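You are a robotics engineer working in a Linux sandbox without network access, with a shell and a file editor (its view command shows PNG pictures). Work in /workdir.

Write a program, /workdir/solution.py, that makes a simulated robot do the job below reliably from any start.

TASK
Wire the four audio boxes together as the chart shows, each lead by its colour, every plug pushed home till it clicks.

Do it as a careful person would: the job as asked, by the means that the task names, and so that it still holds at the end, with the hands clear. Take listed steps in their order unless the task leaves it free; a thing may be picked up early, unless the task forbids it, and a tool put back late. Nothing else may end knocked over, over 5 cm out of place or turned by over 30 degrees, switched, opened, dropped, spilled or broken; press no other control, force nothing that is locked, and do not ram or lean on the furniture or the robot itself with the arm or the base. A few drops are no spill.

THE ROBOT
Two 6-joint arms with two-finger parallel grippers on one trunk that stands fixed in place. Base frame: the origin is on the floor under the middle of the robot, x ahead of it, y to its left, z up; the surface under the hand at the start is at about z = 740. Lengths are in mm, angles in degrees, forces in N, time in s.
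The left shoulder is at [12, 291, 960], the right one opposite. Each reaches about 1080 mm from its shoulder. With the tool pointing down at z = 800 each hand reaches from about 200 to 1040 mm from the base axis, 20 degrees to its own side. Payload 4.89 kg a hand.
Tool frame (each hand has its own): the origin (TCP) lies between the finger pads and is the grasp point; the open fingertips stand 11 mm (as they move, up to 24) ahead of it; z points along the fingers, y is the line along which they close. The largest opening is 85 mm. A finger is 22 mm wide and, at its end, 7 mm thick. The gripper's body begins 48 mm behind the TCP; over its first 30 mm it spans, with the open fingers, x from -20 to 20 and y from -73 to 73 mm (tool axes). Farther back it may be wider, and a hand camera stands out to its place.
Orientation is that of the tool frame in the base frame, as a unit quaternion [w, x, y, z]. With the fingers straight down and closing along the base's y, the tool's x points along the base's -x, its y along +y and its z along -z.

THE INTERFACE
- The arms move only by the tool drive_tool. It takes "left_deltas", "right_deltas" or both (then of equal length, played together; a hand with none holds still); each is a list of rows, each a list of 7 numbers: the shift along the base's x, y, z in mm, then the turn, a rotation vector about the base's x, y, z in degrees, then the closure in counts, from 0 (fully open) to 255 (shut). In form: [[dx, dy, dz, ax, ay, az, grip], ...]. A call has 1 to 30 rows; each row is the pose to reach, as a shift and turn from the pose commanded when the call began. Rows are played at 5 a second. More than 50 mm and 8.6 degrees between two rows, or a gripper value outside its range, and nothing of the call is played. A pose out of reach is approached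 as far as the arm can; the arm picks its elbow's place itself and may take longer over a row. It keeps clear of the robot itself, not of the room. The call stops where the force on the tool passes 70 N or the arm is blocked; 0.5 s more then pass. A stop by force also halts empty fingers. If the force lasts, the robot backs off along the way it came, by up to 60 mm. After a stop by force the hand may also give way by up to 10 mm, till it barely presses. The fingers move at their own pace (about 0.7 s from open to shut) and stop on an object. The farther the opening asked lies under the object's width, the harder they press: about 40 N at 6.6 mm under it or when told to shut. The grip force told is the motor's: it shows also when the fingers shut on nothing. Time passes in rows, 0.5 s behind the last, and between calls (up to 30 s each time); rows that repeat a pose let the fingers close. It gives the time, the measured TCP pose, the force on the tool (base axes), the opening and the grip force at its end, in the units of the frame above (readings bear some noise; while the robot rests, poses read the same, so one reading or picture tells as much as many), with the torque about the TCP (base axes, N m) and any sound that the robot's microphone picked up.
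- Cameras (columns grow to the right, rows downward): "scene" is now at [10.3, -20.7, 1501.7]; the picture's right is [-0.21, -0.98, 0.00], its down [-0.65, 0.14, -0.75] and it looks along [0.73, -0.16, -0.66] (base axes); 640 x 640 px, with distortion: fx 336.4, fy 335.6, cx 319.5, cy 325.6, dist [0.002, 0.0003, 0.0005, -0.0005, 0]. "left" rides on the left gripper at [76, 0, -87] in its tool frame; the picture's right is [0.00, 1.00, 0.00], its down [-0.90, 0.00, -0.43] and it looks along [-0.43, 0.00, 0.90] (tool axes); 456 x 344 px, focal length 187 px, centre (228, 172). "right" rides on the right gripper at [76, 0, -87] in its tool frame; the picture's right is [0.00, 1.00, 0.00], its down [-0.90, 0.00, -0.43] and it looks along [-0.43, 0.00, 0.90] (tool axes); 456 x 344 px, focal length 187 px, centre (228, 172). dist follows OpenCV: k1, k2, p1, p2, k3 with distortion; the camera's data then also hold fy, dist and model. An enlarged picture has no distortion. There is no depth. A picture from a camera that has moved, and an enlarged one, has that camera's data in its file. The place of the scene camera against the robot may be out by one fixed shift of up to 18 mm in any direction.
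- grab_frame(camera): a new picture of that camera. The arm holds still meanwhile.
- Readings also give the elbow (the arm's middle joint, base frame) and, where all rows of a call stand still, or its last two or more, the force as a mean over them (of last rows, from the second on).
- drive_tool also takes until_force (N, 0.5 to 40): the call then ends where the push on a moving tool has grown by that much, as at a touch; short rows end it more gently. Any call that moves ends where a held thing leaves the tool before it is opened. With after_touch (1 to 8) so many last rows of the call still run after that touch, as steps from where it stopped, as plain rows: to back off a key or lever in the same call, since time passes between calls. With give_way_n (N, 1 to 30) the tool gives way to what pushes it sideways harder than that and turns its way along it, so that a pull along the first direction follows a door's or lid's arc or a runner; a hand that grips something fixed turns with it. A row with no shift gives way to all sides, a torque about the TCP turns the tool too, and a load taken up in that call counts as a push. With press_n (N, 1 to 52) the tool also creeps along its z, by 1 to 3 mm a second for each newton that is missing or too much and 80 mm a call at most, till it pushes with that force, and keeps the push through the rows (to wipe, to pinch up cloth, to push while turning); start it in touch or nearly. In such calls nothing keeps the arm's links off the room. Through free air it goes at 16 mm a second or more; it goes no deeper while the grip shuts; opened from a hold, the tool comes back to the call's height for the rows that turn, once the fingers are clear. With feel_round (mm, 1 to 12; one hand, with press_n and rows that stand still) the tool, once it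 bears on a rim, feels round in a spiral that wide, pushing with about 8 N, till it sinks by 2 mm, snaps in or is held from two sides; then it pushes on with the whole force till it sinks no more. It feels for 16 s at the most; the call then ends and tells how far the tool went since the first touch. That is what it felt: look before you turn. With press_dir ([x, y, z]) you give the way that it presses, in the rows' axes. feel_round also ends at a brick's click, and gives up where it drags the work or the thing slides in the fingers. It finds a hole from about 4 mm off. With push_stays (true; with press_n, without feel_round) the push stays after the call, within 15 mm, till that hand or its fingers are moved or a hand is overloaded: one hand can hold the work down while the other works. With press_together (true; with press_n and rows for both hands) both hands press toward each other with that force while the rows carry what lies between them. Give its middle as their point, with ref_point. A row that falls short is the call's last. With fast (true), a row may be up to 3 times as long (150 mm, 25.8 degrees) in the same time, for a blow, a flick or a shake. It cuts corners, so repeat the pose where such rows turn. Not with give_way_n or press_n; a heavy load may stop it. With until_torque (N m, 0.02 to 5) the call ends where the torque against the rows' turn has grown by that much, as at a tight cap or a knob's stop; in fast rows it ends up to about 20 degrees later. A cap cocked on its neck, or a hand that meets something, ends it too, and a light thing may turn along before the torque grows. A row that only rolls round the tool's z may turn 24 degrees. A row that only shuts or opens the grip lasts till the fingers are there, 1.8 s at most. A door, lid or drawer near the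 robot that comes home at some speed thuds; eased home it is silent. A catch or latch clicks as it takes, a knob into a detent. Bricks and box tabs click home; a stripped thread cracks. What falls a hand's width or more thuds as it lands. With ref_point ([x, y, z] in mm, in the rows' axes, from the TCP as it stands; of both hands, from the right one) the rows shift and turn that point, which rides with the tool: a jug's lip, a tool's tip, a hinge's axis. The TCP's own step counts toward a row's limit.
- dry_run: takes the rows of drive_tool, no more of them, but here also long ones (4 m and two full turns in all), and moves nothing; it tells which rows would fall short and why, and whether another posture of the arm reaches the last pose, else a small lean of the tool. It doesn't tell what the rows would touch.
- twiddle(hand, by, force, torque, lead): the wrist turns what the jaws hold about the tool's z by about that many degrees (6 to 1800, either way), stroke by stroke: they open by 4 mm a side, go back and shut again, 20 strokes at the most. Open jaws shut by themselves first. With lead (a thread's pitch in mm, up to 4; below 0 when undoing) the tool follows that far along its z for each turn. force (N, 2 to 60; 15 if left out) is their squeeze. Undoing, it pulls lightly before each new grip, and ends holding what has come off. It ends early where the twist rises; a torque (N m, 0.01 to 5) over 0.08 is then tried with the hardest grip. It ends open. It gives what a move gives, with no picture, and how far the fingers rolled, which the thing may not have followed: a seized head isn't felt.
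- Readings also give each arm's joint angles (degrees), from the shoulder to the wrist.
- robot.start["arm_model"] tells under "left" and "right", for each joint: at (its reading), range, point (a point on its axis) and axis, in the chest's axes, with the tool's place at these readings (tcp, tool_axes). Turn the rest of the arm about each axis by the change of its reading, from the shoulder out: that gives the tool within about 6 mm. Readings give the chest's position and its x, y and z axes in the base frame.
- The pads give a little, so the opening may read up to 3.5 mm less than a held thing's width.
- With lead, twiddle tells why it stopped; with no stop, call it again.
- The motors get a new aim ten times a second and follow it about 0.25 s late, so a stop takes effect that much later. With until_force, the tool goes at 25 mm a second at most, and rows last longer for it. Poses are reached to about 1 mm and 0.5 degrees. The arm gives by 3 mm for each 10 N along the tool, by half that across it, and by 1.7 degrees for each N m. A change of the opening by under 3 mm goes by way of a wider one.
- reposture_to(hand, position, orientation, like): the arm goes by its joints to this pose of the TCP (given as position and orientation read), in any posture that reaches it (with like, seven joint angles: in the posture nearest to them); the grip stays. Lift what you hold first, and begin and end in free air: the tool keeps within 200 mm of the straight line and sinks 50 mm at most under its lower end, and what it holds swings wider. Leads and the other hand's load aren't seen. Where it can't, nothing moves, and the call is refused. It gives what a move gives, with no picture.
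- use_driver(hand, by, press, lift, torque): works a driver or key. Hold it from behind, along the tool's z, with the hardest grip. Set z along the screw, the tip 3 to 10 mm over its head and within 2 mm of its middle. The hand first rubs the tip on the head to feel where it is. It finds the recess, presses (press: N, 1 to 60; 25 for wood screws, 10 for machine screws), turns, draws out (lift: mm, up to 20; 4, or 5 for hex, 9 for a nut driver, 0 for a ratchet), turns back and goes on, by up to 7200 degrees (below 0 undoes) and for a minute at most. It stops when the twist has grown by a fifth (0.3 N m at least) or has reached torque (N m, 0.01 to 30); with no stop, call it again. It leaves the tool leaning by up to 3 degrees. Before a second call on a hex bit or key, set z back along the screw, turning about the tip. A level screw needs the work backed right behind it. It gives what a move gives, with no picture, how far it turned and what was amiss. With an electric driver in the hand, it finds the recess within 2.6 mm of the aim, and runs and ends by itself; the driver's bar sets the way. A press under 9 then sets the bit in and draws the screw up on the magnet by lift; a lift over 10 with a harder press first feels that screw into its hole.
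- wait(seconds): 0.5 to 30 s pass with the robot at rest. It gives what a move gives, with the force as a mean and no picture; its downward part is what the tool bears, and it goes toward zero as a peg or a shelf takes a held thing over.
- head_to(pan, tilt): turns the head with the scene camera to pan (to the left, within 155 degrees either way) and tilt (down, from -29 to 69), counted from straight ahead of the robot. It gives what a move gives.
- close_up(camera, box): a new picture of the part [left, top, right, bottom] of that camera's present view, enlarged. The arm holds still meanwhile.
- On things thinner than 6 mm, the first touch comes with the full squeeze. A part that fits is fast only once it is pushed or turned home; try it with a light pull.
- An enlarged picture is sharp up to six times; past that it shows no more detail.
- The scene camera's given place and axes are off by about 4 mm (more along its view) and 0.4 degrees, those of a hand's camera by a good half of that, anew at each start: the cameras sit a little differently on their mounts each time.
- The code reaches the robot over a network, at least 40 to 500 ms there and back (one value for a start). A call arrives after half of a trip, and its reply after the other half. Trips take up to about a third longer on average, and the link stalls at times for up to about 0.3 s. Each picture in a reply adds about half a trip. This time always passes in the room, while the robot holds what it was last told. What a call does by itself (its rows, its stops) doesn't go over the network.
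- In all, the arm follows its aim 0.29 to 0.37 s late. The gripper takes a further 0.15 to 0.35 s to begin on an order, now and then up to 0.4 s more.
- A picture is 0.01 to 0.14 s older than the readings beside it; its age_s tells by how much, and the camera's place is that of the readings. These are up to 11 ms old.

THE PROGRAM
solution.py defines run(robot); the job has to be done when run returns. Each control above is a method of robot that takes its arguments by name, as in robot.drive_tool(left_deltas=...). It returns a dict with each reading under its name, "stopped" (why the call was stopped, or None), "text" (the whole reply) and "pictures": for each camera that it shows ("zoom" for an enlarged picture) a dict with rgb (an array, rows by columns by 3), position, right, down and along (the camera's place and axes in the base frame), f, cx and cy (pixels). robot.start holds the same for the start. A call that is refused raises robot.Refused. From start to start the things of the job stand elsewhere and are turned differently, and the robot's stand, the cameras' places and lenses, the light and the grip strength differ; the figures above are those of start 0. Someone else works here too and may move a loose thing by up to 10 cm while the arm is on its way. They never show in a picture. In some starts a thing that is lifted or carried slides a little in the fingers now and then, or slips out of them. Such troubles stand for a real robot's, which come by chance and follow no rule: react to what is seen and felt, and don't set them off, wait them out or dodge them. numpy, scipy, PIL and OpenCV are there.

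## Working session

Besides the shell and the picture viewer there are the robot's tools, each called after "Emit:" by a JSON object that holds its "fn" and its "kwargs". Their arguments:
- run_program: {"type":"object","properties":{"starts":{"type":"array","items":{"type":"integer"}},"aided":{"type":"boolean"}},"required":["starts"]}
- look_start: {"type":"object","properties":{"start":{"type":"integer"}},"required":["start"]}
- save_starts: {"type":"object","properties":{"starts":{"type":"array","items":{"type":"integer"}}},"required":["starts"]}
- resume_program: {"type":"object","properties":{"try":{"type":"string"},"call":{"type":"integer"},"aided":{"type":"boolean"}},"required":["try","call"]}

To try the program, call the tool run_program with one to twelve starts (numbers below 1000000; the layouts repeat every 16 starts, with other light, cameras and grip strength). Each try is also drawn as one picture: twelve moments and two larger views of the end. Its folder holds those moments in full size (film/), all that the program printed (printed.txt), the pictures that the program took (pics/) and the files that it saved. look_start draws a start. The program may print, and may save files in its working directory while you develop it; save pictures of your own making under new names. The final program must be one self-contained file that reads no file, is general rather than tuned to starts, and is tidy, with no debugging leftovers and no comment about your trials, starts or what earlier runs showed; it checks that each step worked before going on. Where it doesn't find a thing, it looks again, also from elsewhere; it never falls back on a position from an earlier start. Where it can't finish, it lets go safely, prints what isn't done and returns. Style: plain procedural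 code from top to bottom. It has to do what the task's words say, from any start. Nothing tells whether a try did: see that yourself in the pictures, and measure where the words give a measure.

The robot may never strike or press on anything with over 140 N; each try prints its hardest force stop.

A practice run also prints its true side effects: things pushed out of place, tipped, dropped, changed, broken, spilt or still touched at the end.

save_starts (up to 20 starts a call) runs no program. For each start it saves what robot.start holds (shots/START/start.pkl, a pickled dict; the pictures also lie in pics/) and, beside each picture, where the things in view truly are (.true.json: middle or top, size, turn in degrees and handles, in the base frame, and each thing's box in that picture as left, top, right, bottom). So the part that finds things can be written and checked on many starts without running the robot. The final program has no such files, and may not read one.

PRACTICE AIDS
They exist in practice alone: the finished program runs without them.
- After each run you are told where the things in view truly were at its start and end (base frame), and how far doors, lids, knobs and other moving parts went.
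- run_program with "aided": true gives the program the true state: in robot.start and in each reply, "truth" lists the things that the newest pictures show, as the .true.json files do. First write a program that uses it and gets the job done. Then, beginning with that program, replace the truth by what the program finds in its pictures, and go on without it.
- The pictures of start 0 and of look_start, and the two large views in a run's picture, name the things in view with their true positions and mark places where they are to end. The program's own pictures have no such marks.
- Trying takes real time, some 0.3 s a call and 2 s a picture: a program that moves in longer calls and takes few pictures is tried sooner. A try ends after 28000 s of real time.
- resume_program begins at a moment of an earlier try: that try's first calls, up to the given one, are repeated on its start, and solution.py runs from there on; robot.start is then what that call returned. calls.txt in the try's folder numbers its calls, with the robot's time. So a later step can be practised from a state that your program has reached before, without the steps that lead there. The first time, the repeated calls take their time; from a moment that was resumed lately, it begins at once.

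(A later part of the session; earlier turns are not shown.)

```bash
cd /workdir && cat p_see.py
```

```text
# ---------------------------------------------------------------- looking round

def set_row(job):
    """Fixes the line of the boxes' fronts, from which places on the table are counted."""
    x, y, yaw = job["boxes"]["tone control"]
    job["row"] = (x, y, yaw + np.median([wrap(pose[2] - yaw) for pose in job["boxes"].values()]))


def row_yaw(job):
    return job["row"][2]


def row_point(job, right, out):
    """The table point so far to the right of the tone control's middle and so far in front of the row."""
    x, y, yaw = job["row"]
    return [x, y, job["table"]] + np.multiply.outer(right, heading(yaw - 90)) - np.multiply.outer(out, heading(yaw))


def distance_out(job, place):
    return (row_point(job, 0, 0) - place) @ heading(row_yaw(job))


def distance_right(job, place):
    return (place - row_point(job, 0, 0)) @ heading(row_yaw(job) - 90)


def socket_pose(job, socket):
    """A socket's middle and the way into it."""
    name, number = socket
    pose = job["boxes"][name]
    return socket_places(name, pose, job["table"] + SOCKET_HEIGHT)[number], heading(pose[2])


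def colour_of(socket):
    return BOXES[socket[0]][socket[1]]


def seated_plug(job, socket):
    middle, way = socket_pose(job, socket)
    return {"colour": colour_of(socket), "at": middle - BODY_FRONT * way, "axis": way}


def look(job, camera, middle, zoom):
    """An enlarged picture round a point, with the camera's error taken out as far as it is known."""
    lens, mount = job["lenses"][camera], job["mounts"].get(camera, np.zeros(6))
    if camera != "scene":
        place, axes = pose_of(job, camera)
        lens = dict(lens, p=place + axes @ lens["p"], R=axes @ lens["R"])
    whole = np.array(lens["rgb"].shape[1::-1])
    size = np.round(whole / zoom)
    corner = np.clip(np.round(project(corrected(lens, mount), middle) - size / 2), 0, whole - size)
    reply = job["robot"].close_up(camera=camera, box=[int(edge) for edge in np.r_[corner, corner + size]])
    view = dict(corrected(as_view(reply["pictures"]["zoom"]), mount), cast=job["casts"].get(camera))
    note(job, view, camera)  # dbg
    return view


def row_guesses(view, table):
    """Poses that the tone control may have, from each blue box top that has a green one beside it."""
    x, y = np.meshgrid(np.arange(100, 1400, 4.0), np.arange(-1000, 1000, 4.0))
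    grid = np.dstack([x, y, np.full_like(x, table + BOX_HEIGHT)])
    red, green, blue = np.log(cv2.GaussianBlur(sample(view, grid), (0, 0), 1.0) + 6).transpose(2, 0, 1)
    tops = []
    for mask in ((blue - red > 0.35) & (blue - green > 0.17), (green - red > 0.25) & (green - blue > -0.1)):
        labels, count = ndimage.label(ndimage.binary_opening(mask, iterations=2))
        tops.append([grid[labels == k].mean(0) for k in range(1, count + 1) if 250 < (labels == k).sum() < 2600])
    pairs = sorted(itertools.product(*tops), key=lambda pair: abs(np.linalg.norm(pair[1] - pair[0]) - 190))
    guesses = []
    for blue_top, green_top in pairs[:3]:
        yaw = yaw_of(green_top - blue_top) + 90
        guesses.append(np.r_[(blue_top - BOX_DEPTH / 2 * heading(yaw))[:2], wrap(yaw)])
    return guesses


def locate_box(job, view, name, guess, searches, needed=None):
    """Fits a box at a guess, trying the searches (reach, swing) in turn until enough of its rings agree.
    Gives its pose and the share of each ring that agrees, or None."""
    height = job["table"] + SOCKET_HEIGHT
    taken = [place for other, pose in job["boxes"].items() if other != name
             for place in socket_places(other, pose, height)]
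    needed = needed or sum(0.2 if (name, k) in job["seated"] else 0.45 for k in range(len(BOXES[name])))
    for reach, swing in searches:
        pose = search_box(view, name, guess, height, reach, swing, taken)[0] if reach else guess
        pose, agreed = fit_box(view, name, pose, height)
        if agreed.sum() >= needed:
            return pose, agreed
    return None


def find_boxes(job):
    """Finds the row of boxes with the head camera, turning the head where it must."""
    robot = job["robot"]
    pan, tilt = robot.start["head pan, tilt"]
    for aside in (0, -25, 25, -50, 50):
        if aside:
            robot.head_to(pan=pan + aside, tilt=tilt)
        job["lenses"]["scene"] = as_view(robot.grab_frame(camera="scene")["pictures"]["scene"])
        for guess in row_guesses(job["lenses"]["scene"], job["table"]):
            job["boxes"] = {}
            for name, right in (("tone control", 0), ("headphone amp", 190), ("converter", -180), ("battery", 330)):
                guess = job["boxes"].get("tone control", guess)
                near = guess + right * heading(guess[2] - 90)
                view = look(job, "scene", np.r_[near[:2], job["table"] + SOCKET_HEIGHT], 5)
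                found = locate_box(job, view, name, near, ((50, 18), (130, 35)))
                say(job, "box", name, near.round(), found and (found[0].round(1), found[1].round(1)))  # dbg
                if not found:
                    break
                job["boxes"][name] = found[0]
                if name == "tone control":
                    job["casts"]["scene"] = white_cast(view, name, found[0], job["table"] + SOCKET_HEIGHT)
            else:
                set_row(job)
                return True
    job["boxes"] = {}
    return False


def calibrate_hand(job, hand):
    """Looks at the rings from several sides to learn how a hand's camera sits on its mount.
    Gives the poses of the boxes that it measured, or None."""
    height = job["table"] + SOCKET_HEIGHT
    middle = (socket_pose(job, ("tone control", 4))[0] + socket_pose(job, ("headphone amp", 0))[0]) / 2
    sightings, boxes, casts, sides, waypoints = [], {}, [], set(), [overhead(job, hand, middle)]
    for aside, pitch, ahead in ((0, 45, 0.15), (30, 40, 0.3), (10, 22, 0.55), (-10, 58, 0.0), (-30, 40, 0.3)):
        axes = tool_axes(row_yaw(job) + aside, pitch)
        for distance in range(170, 320, 10):
            place = middle - axes @ (HAND_CAMERA + distance * unit([-ahead, 0, 1]))
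            if place[2] > job["table"] + 95 and stretch(job, hand, place, axes) < 795:
                break
        if not in_reach(job, hand, waypoints + [(place, axes)]):
            continue
        drive(job, hand, waypoints + [(place, axes)], opening=24, rest=2)
        waypoints = []
        for name in ("tone control", "headphone amp"):
            guess = boxes.get(name, job["boxes"][name])
            view = look(job, hand, 0.8 * np.r_[guess[:2], height] + 0.2 * middle, distance / 85)
            pose = search_box(view, name, guess, height, 12 if name in boxes else 45, 6)[0]
            pose, agreed = fit_box(view, name, pose, height)
            say(job, "  calview", aside, pitch, distance, name[:4], agreed.round(1))  # dbg
            if (agreed > 0.5).sum() >= 2 and agreed.mean() > 0.45:
                boxes[name] = pose
                sides.add(aside)
                sightings.append((view, name, *ring_rays(view, name, pose, height)))
                if any(share > 0.5 and colour == "white" for share, colour in zip(agreed, BOXES[name])):
                    casts.append(white_cast(view, name, pose, height))
    if len(sides) < 2 or not casts:
        return None
    mount, fitted, poses, error = fit_mount(sightings, boxes, height, 2.5, (0.1 if job["mounts"] else 2.0, 5.0))
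    say(job, "cal", hand, mount.round(2), round(fitted, 2), {n[:4]: p.round(1) for n, p in poses.items()}, round(error, 2), len(sightings), np.median(casts, 0).round(2))  # dbg
    if error > 0.3:
        return None
    job["mounts"][hand], job["casts"][hand], job["table"] = mount, np.median(casts, 0), fitted - SOCKET_HEIGHT
    return poses


def calibrate_head(job, measured):
    """Learns the head camera's error from boxes that a hand's camera has measured."""
    height, sightings = job["table"] + SOCKET_HEIGHT, []
    for name in measured:
        view = look(job, "scene", np.r_[job["boxes"][name][:2], height], 6)
        found = locate_box(job, view, name, job["boxes"][name], ((8, 3),))
        if found:
            sightings.append((view, name, *ring_rays(view, name, found[0], height)))
    if not sightings:
        return
    mount, _, _, error = fit_mount(sightings, measured, height, 10.0, (0.02, 0.02))
    say(job, "cal scene", mount.round(2), round(error, 2))  # dbg
    if error > 0.5:
        return
    job["mounts"]["scene"] = mount
    shift = np.mean([measured[name] - job["boxes"][name] for name in measured], axis=0)
    job["boxes"] = {name: measured.get(name, pose + shift) for name, pose in job["boxes"].items()}
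    set_row(job)


def is_loose(job, view, plug):
    """Whether a plug that a picture shows is another than the seated ones."""
    seated = [seated_plug(job, socket)["at"] for socket in job["seated"] if colour_of(socket) == plug["colour"]]
    return all(np.linalg.norm(np.cross(plug["at"] - middle, unit(middle - view["p"]))) > 9 for middle in seated)


def loose_plugs(job, view):
    """The plugs that a picture shows on the table by the boxes."""
    grid = row_point(job, *np.meshgrid(np.arange(-350, 520.0), np.arange(-30, 320.0)))
    allowed = np.ones(grid.shape[:2], bool)
    for name, pose in job["boxes"].items():
        local = (grid - [pose[0], pose[1], 0]) @ turn(UP, pose[2])
        half = (len(BOXES[name]) - 1) * SOCKET_STEP / 2 + BOX_MARGIN
        allowed &= (local[..., 0] < -4) | (local[..., 0] > BOX_DEPTH) | (np.abs(local[..., 1]) > half)
    return likeliest(job, [plug for plug in find_plugs(view, grid, allowed, job["table"]) if is_loose(job, view, plug)])


def likeliest(job, plugs):
    """The best of these plugs, each once, and of each colour no more than are still loose."""
    kept = []
    for plug in sorted(plugs, key=lambda p: -p["score"]):
        colours = [colour_of(socket) for socket in job["seated"]] + [other["colour"] for other in kept]
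        if colours.count(plug["colour"]) < 4 and all(np.linalg.norm(plug["at"] - other["at"]) > 11 for other in kept
                                                     if other["colour"] == plug["colour"]):
            kept.append(plug)
    return kept


def shows_home(job, view, socket):
    """Whether the picture shows a plug of the socket's colour standing right against it."""
    home, offsets = seated_plug(job, socket), np.arange(-30.0, 0.0)
    middles = home["at"] + np.outer(offsets, home["axis"])
    scores = plug_scores(view, home["colour"], middles, [yaw_of(home["axis"])])
    plug = fit_plug(view, dict(home, at=middles[scores.argmax()]), np.array([4, 0.5, 0.2, 1, 1]))
    say(job, "   gap", socket[0][:4], socket[1], round((home["at"] - plug["at"]) @ home["axis"], 1), round(scores.max(), 1), round(plug["fit"], 1), quiet=True) if len(job["seated"]) == 12 else 0  # dbg
    return scores.max() > 1.0 and plug["fit"] > 0.45 and (home["at"] - plug["at"]) @ home["axis"] < 2.0


def survey(job):
    """Parks the hands and looks over the table: places the boxes anew, notes sockets that have come empty,
    and gives a picture of the table and the loose plugs."""
    park(job)
    views = [look(job, "scene", row_point(job, 80, 130), 2.8)]
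    views += [look(job, "scene", row_point(job, right, 95), 5.5) for right in (-150, 80, 310)]
    job["doubtful"] = set()
    for name, pose in job["boxes"].items():
        middle = np.r_[pose[:2], job["table"] + SOCKET_HEIGHT]
        view = min(views[1:], key=lambda v: abs(project(v, middle)[0] - v["rgb"].shape[1] / 2))
        found = locate_box(job, view, name, pose, ((0, 0), (30, 10)))
        if not found and any((name, k) not in job["seated"] for k in range(len(BOXES[name]))):
            found = locate_box(job, look(job, "scene", middle, 4.5), name, pose, ((30, 10), (130, 35)))
        say(job, "  ", name[:4], found and ((found[0] - pose).round(1), found[1].round(1)), quiet=True)  # dbg
        if found:
            job["boxes"][name] = found[0]
            job["seated"] -= {(name, k) for k in np.flatnonzero(found[1] > 0.85)}
        job["doubtful"] |= {socket for socket in job["seated"] - job["pressed"]
                            if socket[0] == name and not shows_home(job, view, socket)}
    job["doubtful"] and say(job, "  doubtful", job["doubtful"])  # dbg
    view = merged(views, row_point(job, -400, -60), row_yaw(job), (970, 430))
    return view, loose_plugs(job, view)
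```

```bash
cd /workdir && cat p_act.py
```

```text
# ---------------------------------------------------------------- gripping and plugging in

def grip_pose(job, plug, pitch, along=0.0, raised=0.0):
    """The tool's pose for gripping a lying plug with the fingertips' middle so far along its axis."""
    axes = tool_axes(yaw_of(plug["axis"]), pitch)
    tip = plug["at"] + along * plug["axis"]
    tip[2] = max(tip[2] - 5.5, job["table"] + 1.4) + raised + FINGER_HALF * np.sin(np.radians(abs(pitch)))
    return tip - FINGERTIP * axes[:, 2], axes


def hover_pose(plug, pitch, distance=165):
    """The tool's pose for looking at a lying plug along the fingers."""
    axes = tool_axes(yaw_of(plug["axis"]), pitch)
    return plug["at"] - axes @ (HAND_CAMERA + [0, 0, distance]), axes


def held_as(plug, place, axes):
    """A plug in the axes of the tool that holds it."""
    return dict(plug, at=(plug["at"] - place) @ axes, axis=plug["axis"] @ axes)


def pose_holding(held, middle, way, roll):
    """The tool's pose that brings a held plug's middle to a place, pointing along a level way."""
    axes = tool_axes(yaw_of(way), 25)
    axes = Rotation.align_vectors([way], [axes @ held["axis"]])[0].as_matrix() @ axes
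    axes = turn(way, roll) @ axes
    return middle - axes @ held["at"], axes


def carry_plans(job, plug, socket):
    """Hands, pitches and rolls that may take a plug to a socket, or push or pull one that is in it, the easiest
    first."""
    home, plans = seated_plug(job, socket), []
    lying = np.linalg.norm(plug["at"] - home["at"]) > 1
    for pitch, roll in itertools.product((22, 15, 29, 35), (0, 10, 20, 30, -10, -20, -30)):
        grip = grip_pose(job, plug, pitch)
        place, axes = pose_holding(held_as(plug, *grip), home["at"], home["axis"], roll)
        grip = grip if lying else (place, axes)
        poses = [hover_pose(plug, max(pitch, 22))] if lying else []
        poses += [(grip[0] - 85 * grip[1][:, 2], grip[1]), grip, (place + 30 * UP - 50 * home["axis"], axes),
                  (place + 12 * home["axis"], axes)]
        room = min(room_for_hand(job, *grip, 24, socket), room_for_hand(job, place, axes, 24, socket) + 2)
        for hand in usable_hands(job):
            longest = max(stretch(job, hand, *pose) for pose in poses)
            cost = max(longest - 750, 0) / 12 + abs(pitch - 22) / 10 + abs(roll) / 14 + max(4 - room, 0)
            if longest < 812:
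                plans.append({"hand": hand, "pitch": pitch, "roll": roll, "poses": poses, "cost": cost})
                plans[-1].update(long=longest, room=room)  # dbg
    return sorted(plans, key=lambda plan: plan["cost"])


def reachable_plan(job, plug, socket):
    """The easiest plan that the arm can follow, or None."""
    refusals = {hand: 0 for hand in PARKED}
    for plan in carry_plans(job, plug, socket):
        hand = plan["hand"]
        if refusals[hand] < 6:
            if in_reach(job, hand, [overhead(job, hand, plug["at"])] + plan["poses"]):
                return plan
            refusals[hand] += 1
    return None


def clutter(job, view, plug, along, across, layers=(0, 1, 2, 3)):
    """The area (mm2) that cords or other plugs take, or that is not seen, in a strip on each side of a plug's axis."""
    ahead, aside = np.meshgrid(np.arange(along[0], along[1], 1.0), np.arange(across[0], across[1], 0.5))
    way = heading(yaw_of(plug["axis"]))
    points = [plug["at"][0], plug["at"][1], job["table"] + 5] + ahead[..., None] * way
    points = points + np.multiply.outer([-1, 1], aside[..., None] * np.cross(UP, way))
    taken = ramp(paints_at(view, points)[..., layers].max(-1), 0.35, 0.75)
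    return float(0.5 * np.where(in_view(view, points), taken, 0.15).sum())


def best_grip(job, others, plug, pitch):
    """Where along a plug, how wide and how high to grip it so as to catch nothing else, with the cost of that.
    A finger may pass tight along one flank and tread down a cord there. others is a picture without the plug."""
    radius, left, grips = PLUGS[plug["colour"]]["radius"], heading(yaw_of(plug["axis"]) + 90), []

    def beside(side, along, near, far):
        strip = dict(plug, at=plug["at"] + side * (radius + (near + far) / 2) * left)
        return clutter(job, others, strip, along, (0.25, (far - near) / 2))

    lying_on = clutter(job, others, plug, (-13, 14), (0, radius - 1))
    lying_on += min(beside(side, (-13, 14), 1, 4) for side in (1, -1)) / 2
    for along, gaps in itertools.product((0, -3, 2, -5), ((5, 5), (3.2, 3.2), (0.7, 3.5), (3.5, 0.7))):
        caught = trodden = 0.0
        for side, gap in zip((1, -1), gaps):
            edge = gap + 1 if gap > 1 else 0.0
            caught += beside(side, (along - 14, along + 12), -1, edge)
            trodden += beside(side, (along - 14, along + 2), edge, gap + 8) * (0.25 if gap > 1 else 0.1)
        opening, aside = 2 * radius + sum(gaps), (gaps[0] - gaps[1]) / 2 * left
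        room = room_for_hand(job, *grip_pose(job, dict(plug, at=plug["at"] + aside), pitch, along), opening)
        cost = 4 * lying_on + caught + trodden + 15 * max(-room, 0) + 0.4 * abs(along) + 0.4 * (5 - min(gaps)) ** 2
        grips.append({"cost": cost, "along": along, "aside": aside, "opening": opening, "raised": 1.5 * (trodden > 2)})
    return min(grips, key=lambda grip: grip["cost"])


def inspect_plug(job, hand, plug, pitch):
    """Brings the hand's camera over a plug and measures it. Gives the plug and the picture, or None."""
    waypoints = [overhead(job, hand, plug["at"])]
    for _ in range(3):
        drive(job, hand, waypoints + [hover_pose(plug, max(pitch, 22))], opening=24, rest=2)
        waypoints = []
        view, yaw = look(job, hand, plug["at"], 2.2), yaw_of(plug["axis"])
        near = np.r_[plug["at"][:2], job["table"] + PLUGS[plug["colour"]]["radius"]]
        found = best_plug(view, plug["colour"], near, 8, yaw + np.arange(-30, 31, 7.5))
        if found["score"] < 1.4:
            other = best_plug(view, plug["colour"], near, 24, yaw + np.arange(0, 360, 10))
            found = other if other["score"] > found["score"] + 0.25 and is_loose(job, view, other) else found
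        fitted = fit_plug(view, found, np.array([3, 3, 1.5, 8, 4]))
        found = fitted if fitted["fit"] > 0.45 else dict(found, fit=0.0)
        say(job, "  look", (found["at"] - plug["at"]).round(1), "z", round(found["at"][2] - job["table"], 1), "dyaw", round(wrap(yaw_of(found["axis"]) - yaw)), "tilt", round(57 * found["axis"][2]), "sc", round(found["score"], 2), "fit", round(found["fit"], 2))  # dbg
        if found["score"] < (0.9 if found["fit"] else 1.15):
            return None
        if found["at"][2] < near[2] + 1.5:
            sight = found["at"] - view["p"]
            found["at"] = view["p"] + sight * (near[2] - view["p"][2]) / sight[2]
            found["axis"] = heading(yaw_of(found["axis"]))
        if np.linalg.norm(found["at"] - plug["at"]) < 12 and abs(wrap(yaw_of(found["axis"]) - yaw)) < 18:
            return found, view
        plug = found
    return None


def lower_hand(job, hand, place, axes, opening):
    """Takes the open fingers down along their own line, the last part slowly. Gives how far short they stay."""
    back = -axes[:, 2]
    drive(job, hand, [(place + 85 * back, axes), (place + 35 * back, axes), (place + 16 * back, axes, 12)],
          opening=opening)
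    if not drive(job, hand, [(place + 6 * back, axes), (place, axes, 2.1)], step=4, until_force=5):
        say(job, "   touch", (pose_of(job, hand)[0] - place).round(1))  # dbg
    return (pose_of(job, hand)[0] - place) @ back


def holds_plug(job, hand, colour):
    return -2.6 < job["now"][hand + "_grip_width"] - 2 * PLUGS[colour]["radius"] < 0.4


def measure_held(job, hand, held):
    """Measures how the plug lies in the fingers now. Gives None where it isn't seen there."""
    place, axes = pose_of(job, hand)
    guess = dict(held, at=place + axes @ held["at"], axis=axes @ held["axis"])
    view, fits = look(job, hand, guess["at"], 4), []
    for ahead, up, tilt in itertools.product((0, -6, 6), (0, -4, 4), (0, -16, 16)):
        other = dict(guess, at=guess["at"] + ahead * guess["axis"] + up * UP,
                     axis=unit(guess["axis"] + np.tan(np.radians(tilt)) * UP))
        plug = fit_plug(view, other, np.array([3, 0.7, 3, 3, 10]), held=True)
        moved = np.linalg.norm(plug["at"] - guess["at"]) + 20 * np.linalg.norm(plug["axis"] - guess["axis"])
        fits.append((plug["fit"] - 0.025 * moved, plug))
        if fits[-1][0] > 0.7:
            break
    best = held_as(max(fits, key=lambda fit: fit[0])[1], place, axes)
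    say(job, "  held", (best["at"] - held["at"]).round(1), (57 * (best["axis"] - held["axis"])).round(), round(best["fit"], 2), len(fits))  # dbg
    return best if best["fit"] > 0.45 else None


def pick_up(job, hand, plug, others, pitch, grip):
    """Grips a measured plug, draws its pin out from under any cord and lifts it.
    Gives how it is held, or None with the hand empty."""
    radius, pin = PLUGS[plug["colour"]]["radius"], PLUGS[plug["colour"]]["pin"]
    place, axes = grip_pose(job, dict(plug, at=plug["at"] + grip["aside"]), pitch, grip["along"], grip["raised"])
    arrived = lower_hand(job, hand, place, axes, grip["opening"]) < 2.5
    if arrived:
        set_fingers(job, hand, 2 * radius - 3.2)
        if job["now"][hand + "_grip_width"] < 2 * radius + 1:
            set_fingers(job, hand, 0)
    say(job, "  grip", [round(float(grip[k])) for k in ("cost", "along", "opening", "raised", "ahead") if k in grip], arrived, "w", job["now"][hand + "_grip_width"])  # dbg
    if holds_plug(job, hand, plug["colour"]):
        place, axes = pose_of(job, hand)
        held = held_as(plug, place, axes)
        held["at"][1] = 0.0
        covered = clutter(job, others, plug, (BODY_FRONT - 6, BODY_FRONT + pin + 3), (0, 11)) > 12
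        nudge(job, hand, 3 * UP, rest=0)
        for back in (pin + 14 if covered else 8, pin + 30):
            if not ease_to(job, hand, place + 3 * UP - back * heading(yaw_of(plug["axis"]))):
                slacken(job, hand, 0.0)
            low = pose_of(job, hand)[0]
            if ease_to(job, hand, low + (75 if covered else 45) * UP):
                if holds_plug(job, hand, plug["colour"]):
                    return held
                break
            drive(job, hand, [(low, axes)], step=10)
    let_go(job, hand, grip["opening"])
    return None


def carry(job, hand, place, axes):
    """Carries a plug over the other leads, clear of the boxes, and down to a pose. Tells whether it got there
    without a snag."""
    here, level = pose_of(job, hand)
    waypoints = [(place, axes)]
    if np.linalg.norm((place - here)[:2]) > 15:
        top, way = max(here[2], place[2], job["table"] + 73), heading(row_yaw(job))
        fronts = [socket_pose(job, socket)[0] for pair in WIRING for socket in pair]
        clear = max(distance_out(job, front) for front in fronts) + 70
        start, end = (np.r_[spot[:2], top] - way * max(clear - distance_out(job, spot), 0) for spot in (here, place))
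        waypoints = [(start, level), (end, axes), (np.r_[place[:2], top], axes)] + waypoints
    return drive(job, hand, waypoints, step=20, rest=2, until_force=SNAG)


def lay_down(job, hand, held, spot):
    """Lays the held plug on the table, at a spot if it gets there, and lets go."""
    place, axes = pose_holding(held, spot["at"] + UP, heading(yaw_of(spot["axis"])), 0)
    carry(job, hand, place + 12 * UP, axes)
    drive(job, hand, [(np.r_[pose_of(job, hand)[0][:2], place[2]], axes)], step=2.5, until_force=4)
    let_go(job, hand)


def follow_cord(job, view, plug, length):
    """Points of a plug's own cord, 4 mm apart, from its tail on."""
    own = COLOURS.index(plug["colour"])
    points = [np.r_[(plug["at"] + PLUG_TAIL * plug["axis"])[:2], job["table"] + 5]]
    yaw, bends = yaw_of(-plug["axis"]), np.arange(-14, 14.1, 3.5)
    while 4 * len(points) < length:
        ways = np.array([heading(yaw + bend) for bend in bends])
        paints = paints_at(view, points[-1] + ways[:, None] * np.array([4, 7, 10, 13])[:, None]).mean(1)
        yaw += bends[np.argmax(paints[:, own] + 0.3 * paints[:, :3].sum(1) - np.abs(bends) / 200)]
        points.append(points[-1] + 4 * heading(yaw))
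    return np.array(points)


def tethers_at(job, view, piece):
    """The tails of seated plugs whose cords would be pinched along with this piece of a loose lead."""
    tails = []
    for pair in WIRING:
        loop = loop_of(job, pair)
        if job["seated"].issuperset(pair) and np.linalg.norm(loop - piece["at"], axis=1).min() < 45 \
                and clutter(job, view, piece, (-14, 13), (0, 13), [COLOURS.index(colour_of(pair[0]))]) > 20:
            tails.append(min(loop[[0, -1]], key=lambda tail: np.linalg.norm(tail - piece["at"])))
    return tails


def futile_pulls(job, plug):
    """The earlier pulls that left a plug about where it was."""
    return [pull for pull in job["pulls"] if np.linalg.norm(pull["lay"] - plug["at"]) < 15]


def pinches_for(job, hand, view, plug, cord, unseen):
    """Spots at which a plug's pin, strain relief or cord can be pinched, the clearest first.
    unseen tells for each point of the cord how little of it shows."""
    ahead = max(BODY_FRONT + PLUGS[plug["colour"]]["pin"] - 12, 29)
    pieces = [(part, cost, dict(plug, at=plug["at"] + along * plug["axis"]))
              for part, cost, along in (("pin", 15, ahead), ("relief", 0, PLUG_TAIL - 3.5))]
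    pieces += [("cord", k * (1 + 12 * unseen[k] ** 2), dict(plug, at=cord[k], axis=unit(cord[k - 2] - cord[k + 2])))
               for k in range(4, len(cord) - 2, 3)]
    pinches = []
    for part, cost, piece in pieces:
        poses = []
        for way, pitch in itertools.product((piece["axis"], -piece["axis"]), (10, 28)):
            place, axes = grip_pose(job, {"at": np.r_[piece["at"][:2], job["table"]], "axis": way}, pitch)
            longest = max(stretch(job, hand, place - back * axes[:, 2], axes) for back in (0, 85))
            poses.append((abs(wrap(yaw_of(way) - row_yaw(job))) / 30 + (pitch - 10) / 3 + 5 * max(longest - 790, 0)
                          + 30 * max(3 - room_for_hand(job, place, axes, 15), 0), place, axes))
        awkward, place, axes = min(poses, key=lambda pose: pose[0])
        cost += awkward + sum(clutter(job, view, piece, (-14, 13), (0, width)) for width in (8, 15))
        cost += sum(80 for pull in futile_pulls(job, plug) if np.linalg.norm(pull["piece"]["at"] - piece["at"]) < 10)
        pinches.append({"part": part, "cost": cost, "piece": piece, "place": place, "axes": axes,
                        "tethers": tethers_at(job, view, piece)})
    return sorted(pinches, key=lambda pinch: pinch["cost"])


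def pulls_for(job, view, plug, pinch, springs_back):
    """Shifts of a pinched plug, along the table or in a hop, each with the cost of what it meets.
    springs_back is the share of a shift along the plug that its own cord undoes."""
    covered = clutter(job, view, plug, (PLUG_TAIL, BODY_FRONT + PLUGS[plug["colour"]]["pin"]), (0, 9))
    follows, pulls = ramp(np.linalg.norm(pinch["piece"]["at"] - plug["at"]), 115, 33), []
    for length, aside in itertools.product((38, 56, 78, 105), range(-150, 151, 30)):
        way = heading(yaw_of(-plug["axis"]) + aside)
        along = way @ pinch["piece"]["axis"]
        kept = length * (along * (1 - springs_back) * plug["axis"] + follows * (way - along * pinch["piece"]["axis"]))
        moved, sprung = (dict(plug, at=plug["at"] + share * kept) for share in (1.0, 0.7))
        out, right = distance_out(job, moved["at"]), distance_right(job, moved["at"])
        cost = pinch["cost"] + 0.2 * length + abs(aside) / 8
        cost += sum(50 * max(way @ unit(pull["shift"]), 0) for pull in futile_pulls(job, plug))
        cost += 2 * max(out - 200, 45 - out, -250 - right, right - 400, 0)
        cost += 30 * max(3 - min(room_for_hand(job, pinch["place"] + share * length * way, pinch["axes"], 15)
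                                 for share in (0.5, 1.0)), 0)
        for slack in (pinch["piece"]["at"] - tail for tail in pinch["tethers"]):
            cost += 10 * max(np.linalg.norm(slack + length * way) - 1.12 * np.linalg.norm(slack) - 5, 0)
        for lying, weight in ((moved, 1.0), (sprung, 0.4)):
            cost += weight * clutter(job, view, lying, (-18, 30), (0, 11))
            cost += weight * clutter(job, view, lying, (-18, 18), (0, 20)) / 2
        swept = 1.2 * clutter(job, view, dict(pinch["piece"], axis=way), (8, length + 12), (0, 11))
        swept += 0.6 * clutter(job, view, dict(plug, axis=way), (8, length), (0, 7 + 14 * abs(np.sin(np.radians(aside)))))
        pulls.append(dict(pinch, cost=cost + swept, shift=length * way, hop=0, lay=plug["at"], moved=moved))
        if pinch["part"] != "cord":
            pulls.append(dict(pulls[-1], cost=cost + 30 + 1.5 * covered, hop=24))
    return pulls


def choose_pull(job, hand, view, plug, socket):
    """The pinch and pull that best leave a plug clear of other things and within reach for its socket."""
    cord = follow_cord(job, view, plug, 130)
    unseen = 1 - ndimage.uniform_filter1d(paints_at(view, cord)[:, COLOURS.index(plug["colour"])], 5)
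    view = without(view, plug, cord)
    springs_back = sum(0.8 * ramp(np.linalg.norm(seated_plug(job, end)["at"] - plug["at"]), 160, 90)
                       for end in wiring_of(socket) if end in job["seated"])
    pulls = [pull for pinch in pinches_for(job, hand, view, plug, cord, unseen)[:5]
             for pull in pulls_for(job, view, plug, pinch, springs_back)]
    middle, way = socket_pose(job, socket)
    best = {"cost": np.inf}
    for pull in sorted(pulls, key=lambda pull: pull["cost"])[:60]:
        if pull["cost"] < best["cost"]:
            plans = carry_plans(job, pull["moved"], socket)
            astray = np.linalg.norm(pull["moved"]["at"] - middle + 120 * way)
            pull["cost"] += 8 * plans[0]["cost"] if plans else 100 + astray
            best = min(best, pull, key=lambda pull: pull["cost"])
    return best


def look_for_pull(job, hand, plug, socket):
    """Looks at a plug and its cord from above, and gives the best pull for it."""
    ahead = heading(row_yaw(job))
    behind = {"at": plug["at"] - 35 * (plug["axis"] + ahead), "axis": ahead}
    poses = [hover_pose(behind, pitch, 200) for pitch in (22, 35)]
    place, axes = poses[stretch(job, hand, *poses[0]) > 780]
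    parked = np.linalg.norm(pose_of(job, hand)[0] - PARKED[hand]) < 30
    way_there = [overhead(job, hand, place)] if parked else []
    drive(job, hand, way_there + [within_reach(job, hand, place, axes)], opening=24, rest=2)
    return choose_pull(job, hand, look(job, hand, behind["at"], 1.25), plug, socket)


def draw_out(job, hand, pull):
    """Pinches the cord or pin of a plug that can't be gripped where it lies, and draws it to a better place."""
    job["pulls"].append(pull)
    place, axes, opening = pull["place"] - 1.2 * UP, pull["axes"], 13 if pull["part"] == "cord" else 15
    short = lower_hand(job, hand, place, axes, opening)
    if short > 2.5 and room_for_hand(job, place, axes, opening + 14) > -2:
        say(job, "   wider", round(short, 1))  # dbg
        nudge(job, hand, -15 * axes[:, 2], step=8)
        short = lower_hand(job, hand, place, axes, opening + 14)
    if short < 5:
        set_fingers(job, hand, 0)
        nudge(job, hand, 3 * UP, rest=0)
        low, hop = pose_of(job, hand)[0], pull["hop"] * UP
        ease_to(job, hand, low + hop, low + hop + pull["shift"])
        if pull["hop"]:
            ease_to(job, hand, np.r_[pose_of(job, hand)[0][:2], low[2]])
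    say(job, "  draw", pull["part"], pull["hop"], round(pull["cost"]), round(np.linalg.norm(pull["piece"]["at"] - pull["lay"])), "teth", len(pull["tethers"]), "to", round(distance_right(job, pull["moved"]["at"])), round(distance_out(job, pull["moved"]["at"])), "short", round(short, 1), "w", job["now"][hand + "_grip_width"])  # dbg
    let_go(job, hand, np.clip(job["now"][hand + "_grip_width"] + 8, 14, 24))


def push_home(job, hand, way, limit, travel=45):
    """Pushes on in short steps, giving way to side forces, till the force passes a limit, the travel is used up
    or the plug clicks; then the last bit to the socket's bottom. Tells whether it clicked."""
    start = pose_of(job, hand)[0]
    for _ in range(25):
        force = np.array(job["now"][hand + "_force"])
        say(job, "   push", round((pose_of(job, hand)[0] - start) @ way, 1), force.round(), round(-force @ way))  # dbg
        if job["clicked"] or -force @ way > limit or (pose_of(job, hand)[0] - start) @ way > travel:
            break
        aside = force - (force @ way) * way
        give = np.clip(aside / 8, -1, 1) * (np.linalg.norm(aside) > 3)
        if not nudge(job, hand, (3.5 if -force @ way < 12 else 2.0) * way + give, step=1.8, rest=0):
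            break
    if job["clicked"]:
        nudge(job, hand, 2.2 * way, step=1.2)
    return job["clicked"]


def aim_at(job, hand, held, socket, roll):
    """Brings the held plug's tip close before a socket and measures the box and the plug anew.
    Gives how the plug is held, or None where it snags, or where it or the box isn't seen."""
    name, tip = socket[0], BODY_FRONT + PLUGS[held["colour"]]["pin"]

    def bring(offset):
        middle, way = socket_pose(job, socket)
        place = middle - tip * way + turn(UP, yaw_of(way)) @ offset
        return carry(job, hand, *pose_holding(held, place, way, roll)) and holds_plug(job, hand, held["colour"])

    def measure_box(zoom, searches, needed=None):
        view = look(job, hand, socket_pose(job, socket)[0], zoom)
        found = locate_box(job, view, name, job["boxes"][name], searches, needed)
        say(job, "  box", found and ((found[0] - job["boxes"][name]).round(1), found[1].round(1)))  # dbg
        if found:
            job["boxes"][name] = found[0]
        return bool(found)

    if not bring([-14, 0, 3]):
        return None
    if not measure_box(2, ((0, 0), (5, 1)), 0.3):
        inward = -1 if socket == wiring_of(socket)[0] else 1
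        if not (bring([-40, 55 * inward, 35]) and measure_box(1.3, ((8, 3), (30, 12))) and bring([-14, 0, 3])):
            return None
    return measure_held(job, hand, held)


def insert(job, hand, mouth, axes, way, pin):
    """Pushes the held plug in from the pose at which its tip meets the socket, feeling round for the hole
    where it is stopped. Tells whether it clicked."""
    drive(job, hand, [(mouth - 7 * way, axes)], step=5)
    job["clicked"] = False
    if drive(job, hand, [(mouth - 3 * way, axes), (mouth + 3 * way, axes, 1.6)], step=2.2, until_force=8) and pin > 15:
        nudge(job, hand, (pin - 12) * way, step=2.5, until_force=11)
    say(job, "  in", round((pose_of(job, hand)[0] - mouth) @ way, 1), job["now"][hand + "_force"])  # dbg
    if not push_home(job, hand, way, 17):
        nudge(job, hand, np.array(job["now"][hand + "_force"]) / 5, rest=0)
        nudge(job, hand, np.zeros(3), press_n=15, feel_round=5, press_dir=way.tolist())
        say(job, "  felt", ((pose_of(job, hand)[0] - mouth) @ turn(UP, yaw_of(way))).round(1), job["clicked"], job["now"]["text"][:400])  # dbg
        push_home(job, hand, way, 25)
    return job["clicked"]


def plug_in(job, hand, gripped, socket, roll):
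    """Puts the held plug into a socket till it clicks. Tells whether the plug was left in the socket."""
    pin = PLUGS[gripped["colour"]]["pin"]
    for _ in range(3):
        held = aim_at(job, hand, gripped, socket, roll)
        if held is None:
            return False
        middle, way = socket_pose(job, socket)
        mouth, axes = pose_holding(held, middle - (BODY_FRONT + pin) * way, way, roll)
        if not 4 < np.degrees(np.arcsin(axes[:, 2] @ way)) < 45:
            return False
        insert(job, hand, mouth, axes, way, pin)
        for regrip in (True, True, False):
            force = np.array(job["now"][hand + "_force"])
            say(job, "  home", job["clicked"], ((pose_of(job, hand)[0] - mouth) @ turn(UP, yaw_of(way)) - [pin, 0, 0]).round(1), round(-force @ way))  # dbg
            nudge(job, hand, force / 7, rest=0)
            if job["clicked"]:
                job["seated"].add(socket)
            elif nudge(job, hand, -(pin + 12) * way, step=2.5, until_force=4):
                break
            if job["clicked"] or not regrip:
                let_go(job, hand)
                return True
            set_fingers(job, hand, 21)
            nudge(job, hand, -3 * way)
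            set_fingers(job, hand, 0)
            push_home(job, hand, way, 25)
    return False


def grip_seated(job, socket):
    """Looks closely at the plug in a socket and grips it. Gives the hand and the measured plug, or None with
    the hands empty. A socket that is seen empty is noted as such."""
    name, home = socket[0], seated_plug(job, socket)
    way, plan = home["axis"], reachable_plan(job, home, socket)
    if not plan:
        return None
    hand = plan["hand"]
    drive(job, hand, [overhead(job, hand, home["at"]), within_reach(job, hand, *hover_pose(home, 22))],
          opening=24, rest=2)
    view = look(job, hand, home["at"], 2.2)
    plug = best_plug(view, home["colour"], home["at"] - 10 * way, 14, yaw_of(way) + np.arange(-12, 13, 6))
    plug = fit_plug(view, plug, np.array([3, 3, 0.3, 8, 1]))
    say(job, "seated", socket, hand, plan["pitch"], plan["roll"], ((plug["at"] - home["at"]) @ turn(UP, yaw_of(way))).round(1), round(plug["score"], 2), round(plug["fit"], 2))  # dbg
    if plug["score"] < 0.9 or plug["fit"] < 0.4:
        found = locate_box(job, view, name, job["boxes"][name], ((0, 0), (8, 3)), 0.6)
        if found and found[1][socket[1]] > 0.7:
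            job["seated"].remove(socket)
        return None
    held = held_as(plug, *grip_pose(job, plug, plan["pitch"], -2))
    place, axes = pose_holding(held, plug["at"], plug["axis"], plan["roll"])
    if lower_hand(job, hand, place, axes, 2 * PLUGS[plug["colour"]]["radius"] + 9) < 2.5:
        set_fingers(job, hand, 0)
    if holds_plug(job, hand, plug["colour"]):
        return hand, plug
    let_go(job, hand)
    return None


def press_again(job, socket):
    """Pushes a plug that was not seen home in once more. Tells whether it is home then."""
    gripped, home = grip_seated(job, socket), seated_plug(job, socket)
    if gripped:
        hand, plug = gripped
        job["clicked"] = False
        push_home(job, hand, home["axis"], 17, max((home["at"] - plug["at"]) @ home["axis"], 0) + 3)
        say(job, "  pressed", job["clicked"], job["now"][hand + "_force"])  # dbg
        nudge(job, hand, np.array(job["now"][hand + "_force"]) / 7, rest=0)
        let_go(job, hand)
    return bool(gripped)


def pull_out(job, hand, socket):
    """Draws the gripped plug out of its socket, or pushes it home again where it sticks. Tells whether it came."""
    way, start = socket_pose(job, socket)[1], pose_of(job, hand)[0]
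    nudge(job, hand, -(PLUGS[colour_of(socket)]["pin"] + 11) * way, step=2, rest=2, until_force=22)
    say(job, "   out", round((start - pose_of(job, hand)[0]) @ way, 1), job["now"][hand + "_force"])  # dbg
    if job["now"][hand + "_force"] @ way < 4:
        return True
    job["clicked"] = False
    push_home(job, hand, way, 17, (start - pose_of(job, hand)[0]) @ way)
    return False
```

```bash
cd /workdir && cat p_plan.py
```

```text
# ---------------------------------------------------------------- the order of the work

def wiring_of(socket):
    return next(pair for pair in WIRING if socket in pair)


def pair_cost(job, view, one, others):
    """For each of the other plugs, how unlikely it is to be on the same lead as this one."""
    ends = cord_ends(view, one, job["table"])
    return [end_cost(view, ends, other, job["table"]) + min(4 * np.linalg.norm(one["axis"] - other["axis"]), 2)
            + min(abs(np.linalg.norm(one["at"] - other["at"]) - 44) / 8, 4) for other in others]


def leads_among(job, view, plugs):
    """Sorts loose plugs of one colour into leads, from left to right, each with its left plug first."""
    if len(plugs) < 3:
        leads = [plugs] if plugs else []
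    else:
        costs = np.array([pair_cost(job, view, plug, plugs) for plug in plugs])
        order = min(itertools.permutations(range(len(plugs))),
                    key=lambda o: sum(costs[a, b] + costs[b, a] for a, b in zip(o[::2], o[1::2])))
        leads = [[plugs[k] for k in order[first:first + 2]] for first in (0, 2)]
    leads = [sorted(lead, key=lambda plug: distance_right(job, plug["at"])) for lead in leads]
    return sorted(leads, key=lambda lead: np.mean([distance_right(job, plug["at"]) for plug in lead]))


def other_end(job, view, plugs, socket):
    """The likeliest loose plug for the other end of the lead in this socket, or None."""
    start = seated_plug(job, socket)
    colour, ends = start["colour"], cord_ends(view, start, job["table"])
    seen = [plug for plug in plugs if plug["colour"] == colour]
    traced = [plug for plug in plugs_at_ends(view, ends, colour, job["table"])
              if is_loose(job, view, plug) and distance_out(job, plug["at"]) > 10]
    bystanders = [plug for plug in job["bystanders"][wiring_of(socket)] if plug["colour"] == colour]
    spare = 3 - sum(colour_of(other) == colour for other in job["seated"])
    options = [(50, None)]
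    for plug in seen + traced:
        rest = [other for other in seen if np.linalg.norm(other["at"] - plug["at"]) > 11]
        stayed = min((np.linalg.norm(plug["at"] - other["at"]) for other in bystanders), default=99)
        doubt = end_cost(view, ends, plug, job["table"]) + 12 * (2 - plug["score"]) + 12 * ramp(stayed, 25, 4)
        doubt += 15 * (len(rest) < spare) + sum(25 * ramp(other["score"], 1.1, 1.9) for other in rest[spare:])
        if len(rest) == spare == 2:
            doubt += min(pair_cost(job, view, rest[0], rest[1:])[0] / 2, 8)
        if np.linalg.norm(plug["at"] - start["at"]) < PLUGS[colour]["cord"] + 50:
            options.append((doubt, plug))
    say(job, "  ends", [(round(cost), round(plug["score"], 1)) for cost, plug in options[1:]])  # dbg
    return min(options, key=lambda option: option[0])[1]


def loop_between(first, last):
    """Points along the loop that a lead makes between its two plugs."""
    ends = [plug["at"] + PLUG_TAIL * plug["axis"] for plug in (first, last)]
    t = np.linspace(0, 1, 50)[:, None]
    for bulge in range(40, 260, 8):
        loop = ((1 - t) ** 3 * ends[0] + 3 * t * (1 - t) ** 2 * (ends[0] - bulge * first["axis"])
                + 3 * t ** 2 * (1 - t) * (ends[1] - bulge * last["axis"]) + t ** 3 * ends[1])
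        if np.linalg.norm(np.diff(loop, axis=0), axis=1).sum() > PLUGS[first["colour"]]["cord"]:
            break
    return loop


def loop_of(job, pair):
    return loop_between(*(seated_plug(job, socket) for socket in pair))


def nearness(loop, place, width):
    """1 for a place that lies on a loop, fading over the width."""
    return np.exp(-(np.linalg.norm((loop - place)[:, :2], axis=1).min() / width) ** 2)


def landings_of(job, plug, pair, end):
    """Places where a plug may come to lie once the other plug of its lead is in the socket at this end of the pair.
    It about keeps its place along the row, as far as the cord lets it, and is pushed toward the boxes."""
    first, inward = distance_right(job, socket_pose(job, pair[end])[0]), 1 - 2 * end
    apart, out = inward * (distance_right(job, plug["at"]) - first), distance_out(job, plug["at"])
    near = ramp(abs(apart), 110, 60)
    apart, out = np.clip(apart + 20 * near, -150, 185), out - 11 + near * (14 - 0.35 * out)
    return [row_point(job, first + inward * (apart + aside), max(out - ahead, 30))
            for aside, ahead in ((0, 0), (13, 28), (-13, -8))]


def under_seated(job, socket, place):
    """How much a plug in this socket is in the way of gripping one that lies at a place (0 to 3)."""
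    middle, way = socket_pose(job, socket)
    return 3 * np.exp(-((place - middle) @ np.cross(UP, way) / 28) ** 2) * ramp((middle - place) @ way, 95, 55)


def in_the_way(job, pair, places):
    """How much the finished lead of a pair of sockets is in the way of gripping a plug, as a mean over its places."""
    loop = loop_of(job, pair)
    return np.mean([1.5 * nearness(loop, place, 20) + sum(under_seated(job, socket, place) for socket in pair)
                    for place in places])


def start_costs(job, view, pair, lead, plugs):
    """For beginning a lead at either end: the cost of that as things lie, and what each other lead adds once
    it is finished."""
    costs, added = np.zeros(2), {other: np.zeros(2) for other in WIRING if other != pair}
    for end in (0, 1):
        plug, landings = lead[-end], landings_of(job, lead[end - 1], pair, end)
        costs[end] = min(clutter(job, view, plug, (-14, 12), (9.5, 18)) / 40, 2.0) + job["troubles"][pair[end]]
        costs[end] += np.mean([under_seated(job, pair[end], place) for place in landings]) / 2 + 2.0 * (len(lead) < 2)
        costs[end] += sum(ramp(np.linalg.norm(other["at"] - landings, axis=1), 35, 15).mean() for other in plugs
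                          if all(other is not own for own in lead))
        for lying, socket in ((plug, pair[end]), (dict(lead[end - 1], at=landings[0] + 7 * UP), pair[1 - end])):
            costs[end] += min([plan["cost"] / 6 for plan in carry_plans(job, lying, socket)[:1]] + [2.0])
        for other in added:
            added[other][end] = in_the_way(job, other, [plug["at"]]) + in_the_way(job, other, landings)
    return costs + sum(added[other] for other in added if other[0] in job["seated"]), added


def next_step(job, view, plugs):
    """The plug and socket to do next, or None where no fitting plug is seen. A begun lead is finished first;
    else the leads are taken in the order in which they get least in each other's way."""
    begun = [(pair[end], pair[1 - end]) for pair in WIRING for end in (0, 1)
             if pair[end] in job["seated"] and pair[1 - end] not in job["seated"]]
    if begun:
        seated, socket = min(begun, key=lambda ends: ends[1] in job["waiting"])
        plug = other_end(job, view, plugs, seated)
        return plug and (plug, socket)
    leads = {}
    for colour in COLOURS:
        pairs = [pair for pair in WIRING if colour_of(pair[0]) == colour and pair[0] not in job["seated"]]
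        found = leads_among(job, view, [plug for plug in plugs if plug["colour"] == colour])
        if len(found) == 1:
            pairs.sort(key=lambda pair: np.linalg.norm(loop_of(job, pair).mean(0) - found[0][0]["at"]))
        leads.update(zip(pairs, found))
    if not leads:
        return None
    costs = {pair: start_costs(job, view, pair, lead, plugs) for pair, lead in leads.items()}

    def order_cost(order):
        return sum((costs[pair][0] + sum(costs[pair][1][earlier] for earlier in order[:k])).min() * (1.0 if k else 1.3)
                   for k, pair in enumerate(order))

    pair = min(itertools.permutations(leads), key=order_cost)[0]
    order = min(itertools.permutations(leads), key=order_cost); say(job, "order", [WIRING.index(p) for p in order], round(order_cost(order), 1), costs[pair][0].round(1), quiet=True)  # dbg
    end = int(costs[pair][0].argmin())
    job["bystanders"][pair] = [plug for other in leads if other != pair for plug in leads[other]]
    return leads[pair][-end], pair[end]


def look_from_hand(job):
    """Looks the table over with the hands' cameras, for plugs that the head camera misses."""
    views = []
    for right in (-170, -40, 90, 220, 350):
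        spot = {"at": row_point(job, right, 70), "axis": heading(row_yaw(job))}
        hand = nearest_hand(job, spot["at"])
        park(job)
        drive(job, hand, [overhead(job, hand, spot["at"]), within_reach(job, hand, *hover_pose(spot, 22, 235))], rest=2)
        views.append(look(job, hand, spot["at"], 1.6))
    return [plug for view in views for plug in loose_plugs(job, view)]


def blocker_of(job, view, plug, socket):
    """The socket whose seated plug, with its cord, is most in the way of the second plug of a lead, or None."""
    options = [(1.0, None)]
    for pair in WIRING:
        if job["seated"].issuperset(pair) and job["seated"].intersection(wiring_of(socket)):
            loop, own = loop_of(job, pair), COLOURS.index(colour_of(pair[0]))
            beside = clutter(job, view, plug, (-35, 25), (8, 24), [own]) / 120
            for end, half in zip(pair, (loop[:18], loop[-18:])):
                if end not in job["unplugged"]:
                    options.append((under_seated(job, end, plug["at"]) + (1 + beside) * nearness(half, plug["at"], 35), end))
    say(job, "  blockers", [(round(c, 1), s) for c, s in options[1:] if c > 0.3])  # dbg
    return max(options, key=lambda option: option[0])[1]


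def resting_spot(job, view, hand, blocker, plug, socket):
    """Where to lay the plug from the socket blocker, clear of a plug that is to go into its socket first."""
    pair = wiring_of(blocker)
    fixed, side = seated_plug(job, pair[blocker == pair[0]]), -1 if blocker == pair[0] else 1
    colour, spots = fixed["colour"], []
    leads = [other for other in WIRING if other != pair and job["seated"].intersection(other)]
    for apart, out in itertools.product(range(60, 191, 13), range(70, 146, 15)):
        place = row_point(job, distance_right(job, fixed["at"]) + side * apart, out) + PLUGS[colour]["radius"] * UP
        spot = {"colour": colour, "at": place, "axis": heading(row_yaw(job) - side * (0.3 * apart - 5))}
        cost = sum(clutter(job, view, spot, (-25, 45), (0, 22), [layer]) / (300 if other == colour else 100)
                   for layer, other in enumerate(COLOURS))
        cost += sum(in_the_way(job, other, [place]) for other in leads) + abs(out - 95) / 60
        cost += 6 * nearness(np.vstack([loop_between(fixed, spot), place, place + 35 * spot["axis"]]), plug["at"], 42)
        spots.append((cost, spot))
    for cost, spot in sorted(spots, key=lambda option: option[0])[:20]:
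        if any(plan["hand"] == hand and plan["cost"] < 6 for plan in carry_plans(job, spot, blocker)):
            say(job, "  spot", round(cost, 1), round(distance_right(job, spot["at"])), round(distance_out(job, spot["at"])))  # dbg
            return spot
    return None


def make_room(job, view, plug, socket):
    """Takes out a seated plug that is in the way of a loose one, and lays it aside till that one is in.
    Tells whether there was such a plug."""
    blocker = blocker_of(job, view, plug, socket)
    plan = blocker and reachable_plan(job, seated_plug(job, blocker), blocker)
    spot = plan and resting_spot(job, view, plan["hand"], blocker, plug, socket)
    if not spot:
        return False
    job["unplugged"].add(blocker)
    job["bystanders"][wiring_of(blocker)] = loose_plugs(job, view)
    park(job)
    gripped = grip_seated(job, blocker)
    if gripped:
        hand, held = gripped[0], held_as(gripped[1], *pose_of(job, gripped[0]))
        if pull_out(job, hand, blocker):
            job["seated"].remove(blocker)
            job["waiting"].add(blocker)
            job["bystanders"][wiring_of(socket)].append(spot)
            lay_down(job, hand, held, spot)
        else:
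            let_go(job, hand)
    return True


def free_plug(job, view, hand, plug, socket):
    """Draws a plug clear where that promises well, and else makes room for it."""
    pull = look_for_pull(job, hand, plug, socket)
    say(job, "  best pull", pull["part"], round(pull["cost"]))  # dbg
    if pull["cost"] < 200 - 50 * job["troubles"][socket] or not make_room(job, view, plug, socket):
        draw_out(job, hand, pull)


def work_on(job, view, plug, socket):
    """One go at a plug: plugs it in, or first gets it clear of other things or within reach."""
    plan = reachable_plan(job, plug, socket)
    say(job, plug["colour"], "s,d,yaw", round(distance_right(job, plug["at"])), round(distance_out(job, plug["at"])), round(wrap(yaw_of(plug["axis"]) - row_yaw(job))), "->", socket, plan and [plan[k] if k == "hand" else round(plan[k]) for k in ("hand", "pitch", "roll", "long", "room")])  # dbg
    troubles = job["troubles"][socket]
    seen = plan and inspect_plug(job, plan["hand"], plug, plan["pitch"])
    if not seen:
        if not plan or troubles % 3 == 2:
            park(job)
            free_plug(job, view, nearest_hand(job, plug["at"]), plug, socket)
        return
    hand, pitch = plan["hand"], plan["pitch"]
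    plug, close = seen
    others = without(close, plug, follow_cord(job, close, plug, 50))
    grip = best_grip(job, others, plug, pitch)
    if job["fumbled"] or grip["cost"] > min(18 + 9 * troubles, 60):
        say(job, "  blocked", job["fumbled"], round(grip["cost"]), round(room_for_hand(job, *grip_pose(job, plug, pitch, grip["along"]), grip["opening"])))  # dbg
        job["fumbled"] = False
        free_plug(job, view, hand, plug, socket)
        return
    held = pick_up(job, hand, plug, others, pitch, grip)
    if not held or not plug_in(job, hand, held, socket, plan["roll"]):
        job["fumbled"] = grip["cost"] > 8 or troubles > 0
        if held and holds_plug(job, hand, plug["colour"]):
            lay_down(job, hand, held, plug)
        elif held:
            let_go(job, hand)


def get_ready(job):
    """Finds the boxes and lines the cameras up on their sockets. Gives the reason where that fails."""
    park(job)
    if not find_boxes(job):
        return "the row of boxes was not found"
    for hand in 2 * list(PARKED):
        if hand not in job["mounts"] or "scene" not in job["mounts"]:
            measured = calibrate_hand(job, hand)
            park(job)
            if measured and "scene" not in job["mounts"]:
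                calibrate_head(job, measured)
    return None if "scene" in job["mounts"] else "the cameras could not be lined up on the sockets"


def wire_boxes(job):
    """Does the job as far as it can, and gives the reason where it has to stop early."""
    searches = checks = 0
    for _ in range(70):
        view, plugs = survey(job)
        if job["caught"]:
            return "a hand is caught in a lead"
        if len(job["seated"]) == 2 * len(WIRING):
            if not job["doubtful"] or checks == 4:
                return None
            checks += 1
            for socket in sorted(job["doubtful"]):
                if not job["caught"] and press_again(job, socket):
                    job["pressed"].add(socket)
                park(job)
            continue
        say(job, "survey", len(job["seated"]), [(p["colour"][0], round(p["score"], 1)) for p in plugs], quiet=len(plugs) + len(job["seated"]) == 12)  # dbg
        step = next_step(job, view, plugs)
        if step is None or step[0]["score"] < 1.0:
            plugs = likeliest(job, plugs + look_from_hand(job))
            park(job)
            step = next_step(job, view, plugs)
        if step is None:
            searches += 1
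            if searches == 3:
                return "a plug was not found"
            continue
        plug, socket = step
        if job["troubles"][socket] > 15:
            return "a plug could not be put in"
        work_on(job, view, plug, socket)
        job["waiting"] -= job["seated"]
        job["troubles"][socket] += socket not in job["seated"]
        job["pressed"].clear()
    return "too many goes failed"


def socket_names(sockets):
    return ", ".join(f"{name} socket {number + 1}" for name, number in sorted(sockets))


def run(robot):
    if RESUME: return resumed(robot)  # dbg
    job = {"robot": robot, "now": robot.start, "table": TABLE_HEIGHT, "grip": {hand: 0 for hand in PARKED},
           "lenses": {}, "mounts": {}, "casts": {}, "boxes": {}, "seated": set(), "doubtful": set(), "pressed": set(),
           "bystanders": {}, "pulls": [], "unplugged": set(), "waiting": set(), "caught": set(),
           "troubles": {socket: 0 for pair in WIRING for socket in pair}, "clicked": False, "fumbled": False}
    for hand in PARKED:
        place, axes = pose_of(job, hand)
        lens = as_view(robot.start["pictures"][hand])
        job["lenses"][hand] = dict(lens, p=(lens["p"] - place) @ axes, R=axes.T @ lens["R"])
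    reason = get_ready(job) or wire_boxes(job)
    park(job)
    empty = set(job["troubles"]) - job["seated"]
    if empty:
        print(f"Not finished, as {reason}. No plug has clicked home in: {socket_names(empty)}.")
    elif job["doubtful"]:
        print(f"All plugs have clicked, but none is seen home now in: {socket_names(job['doubtful'])}.")
    else:
        print("All twelve plugs have clicked and are seen home.")
    say(job, "troubles", [t for t in job["troubles"].values()])  # dbg
    finish_log()  # dbg
```

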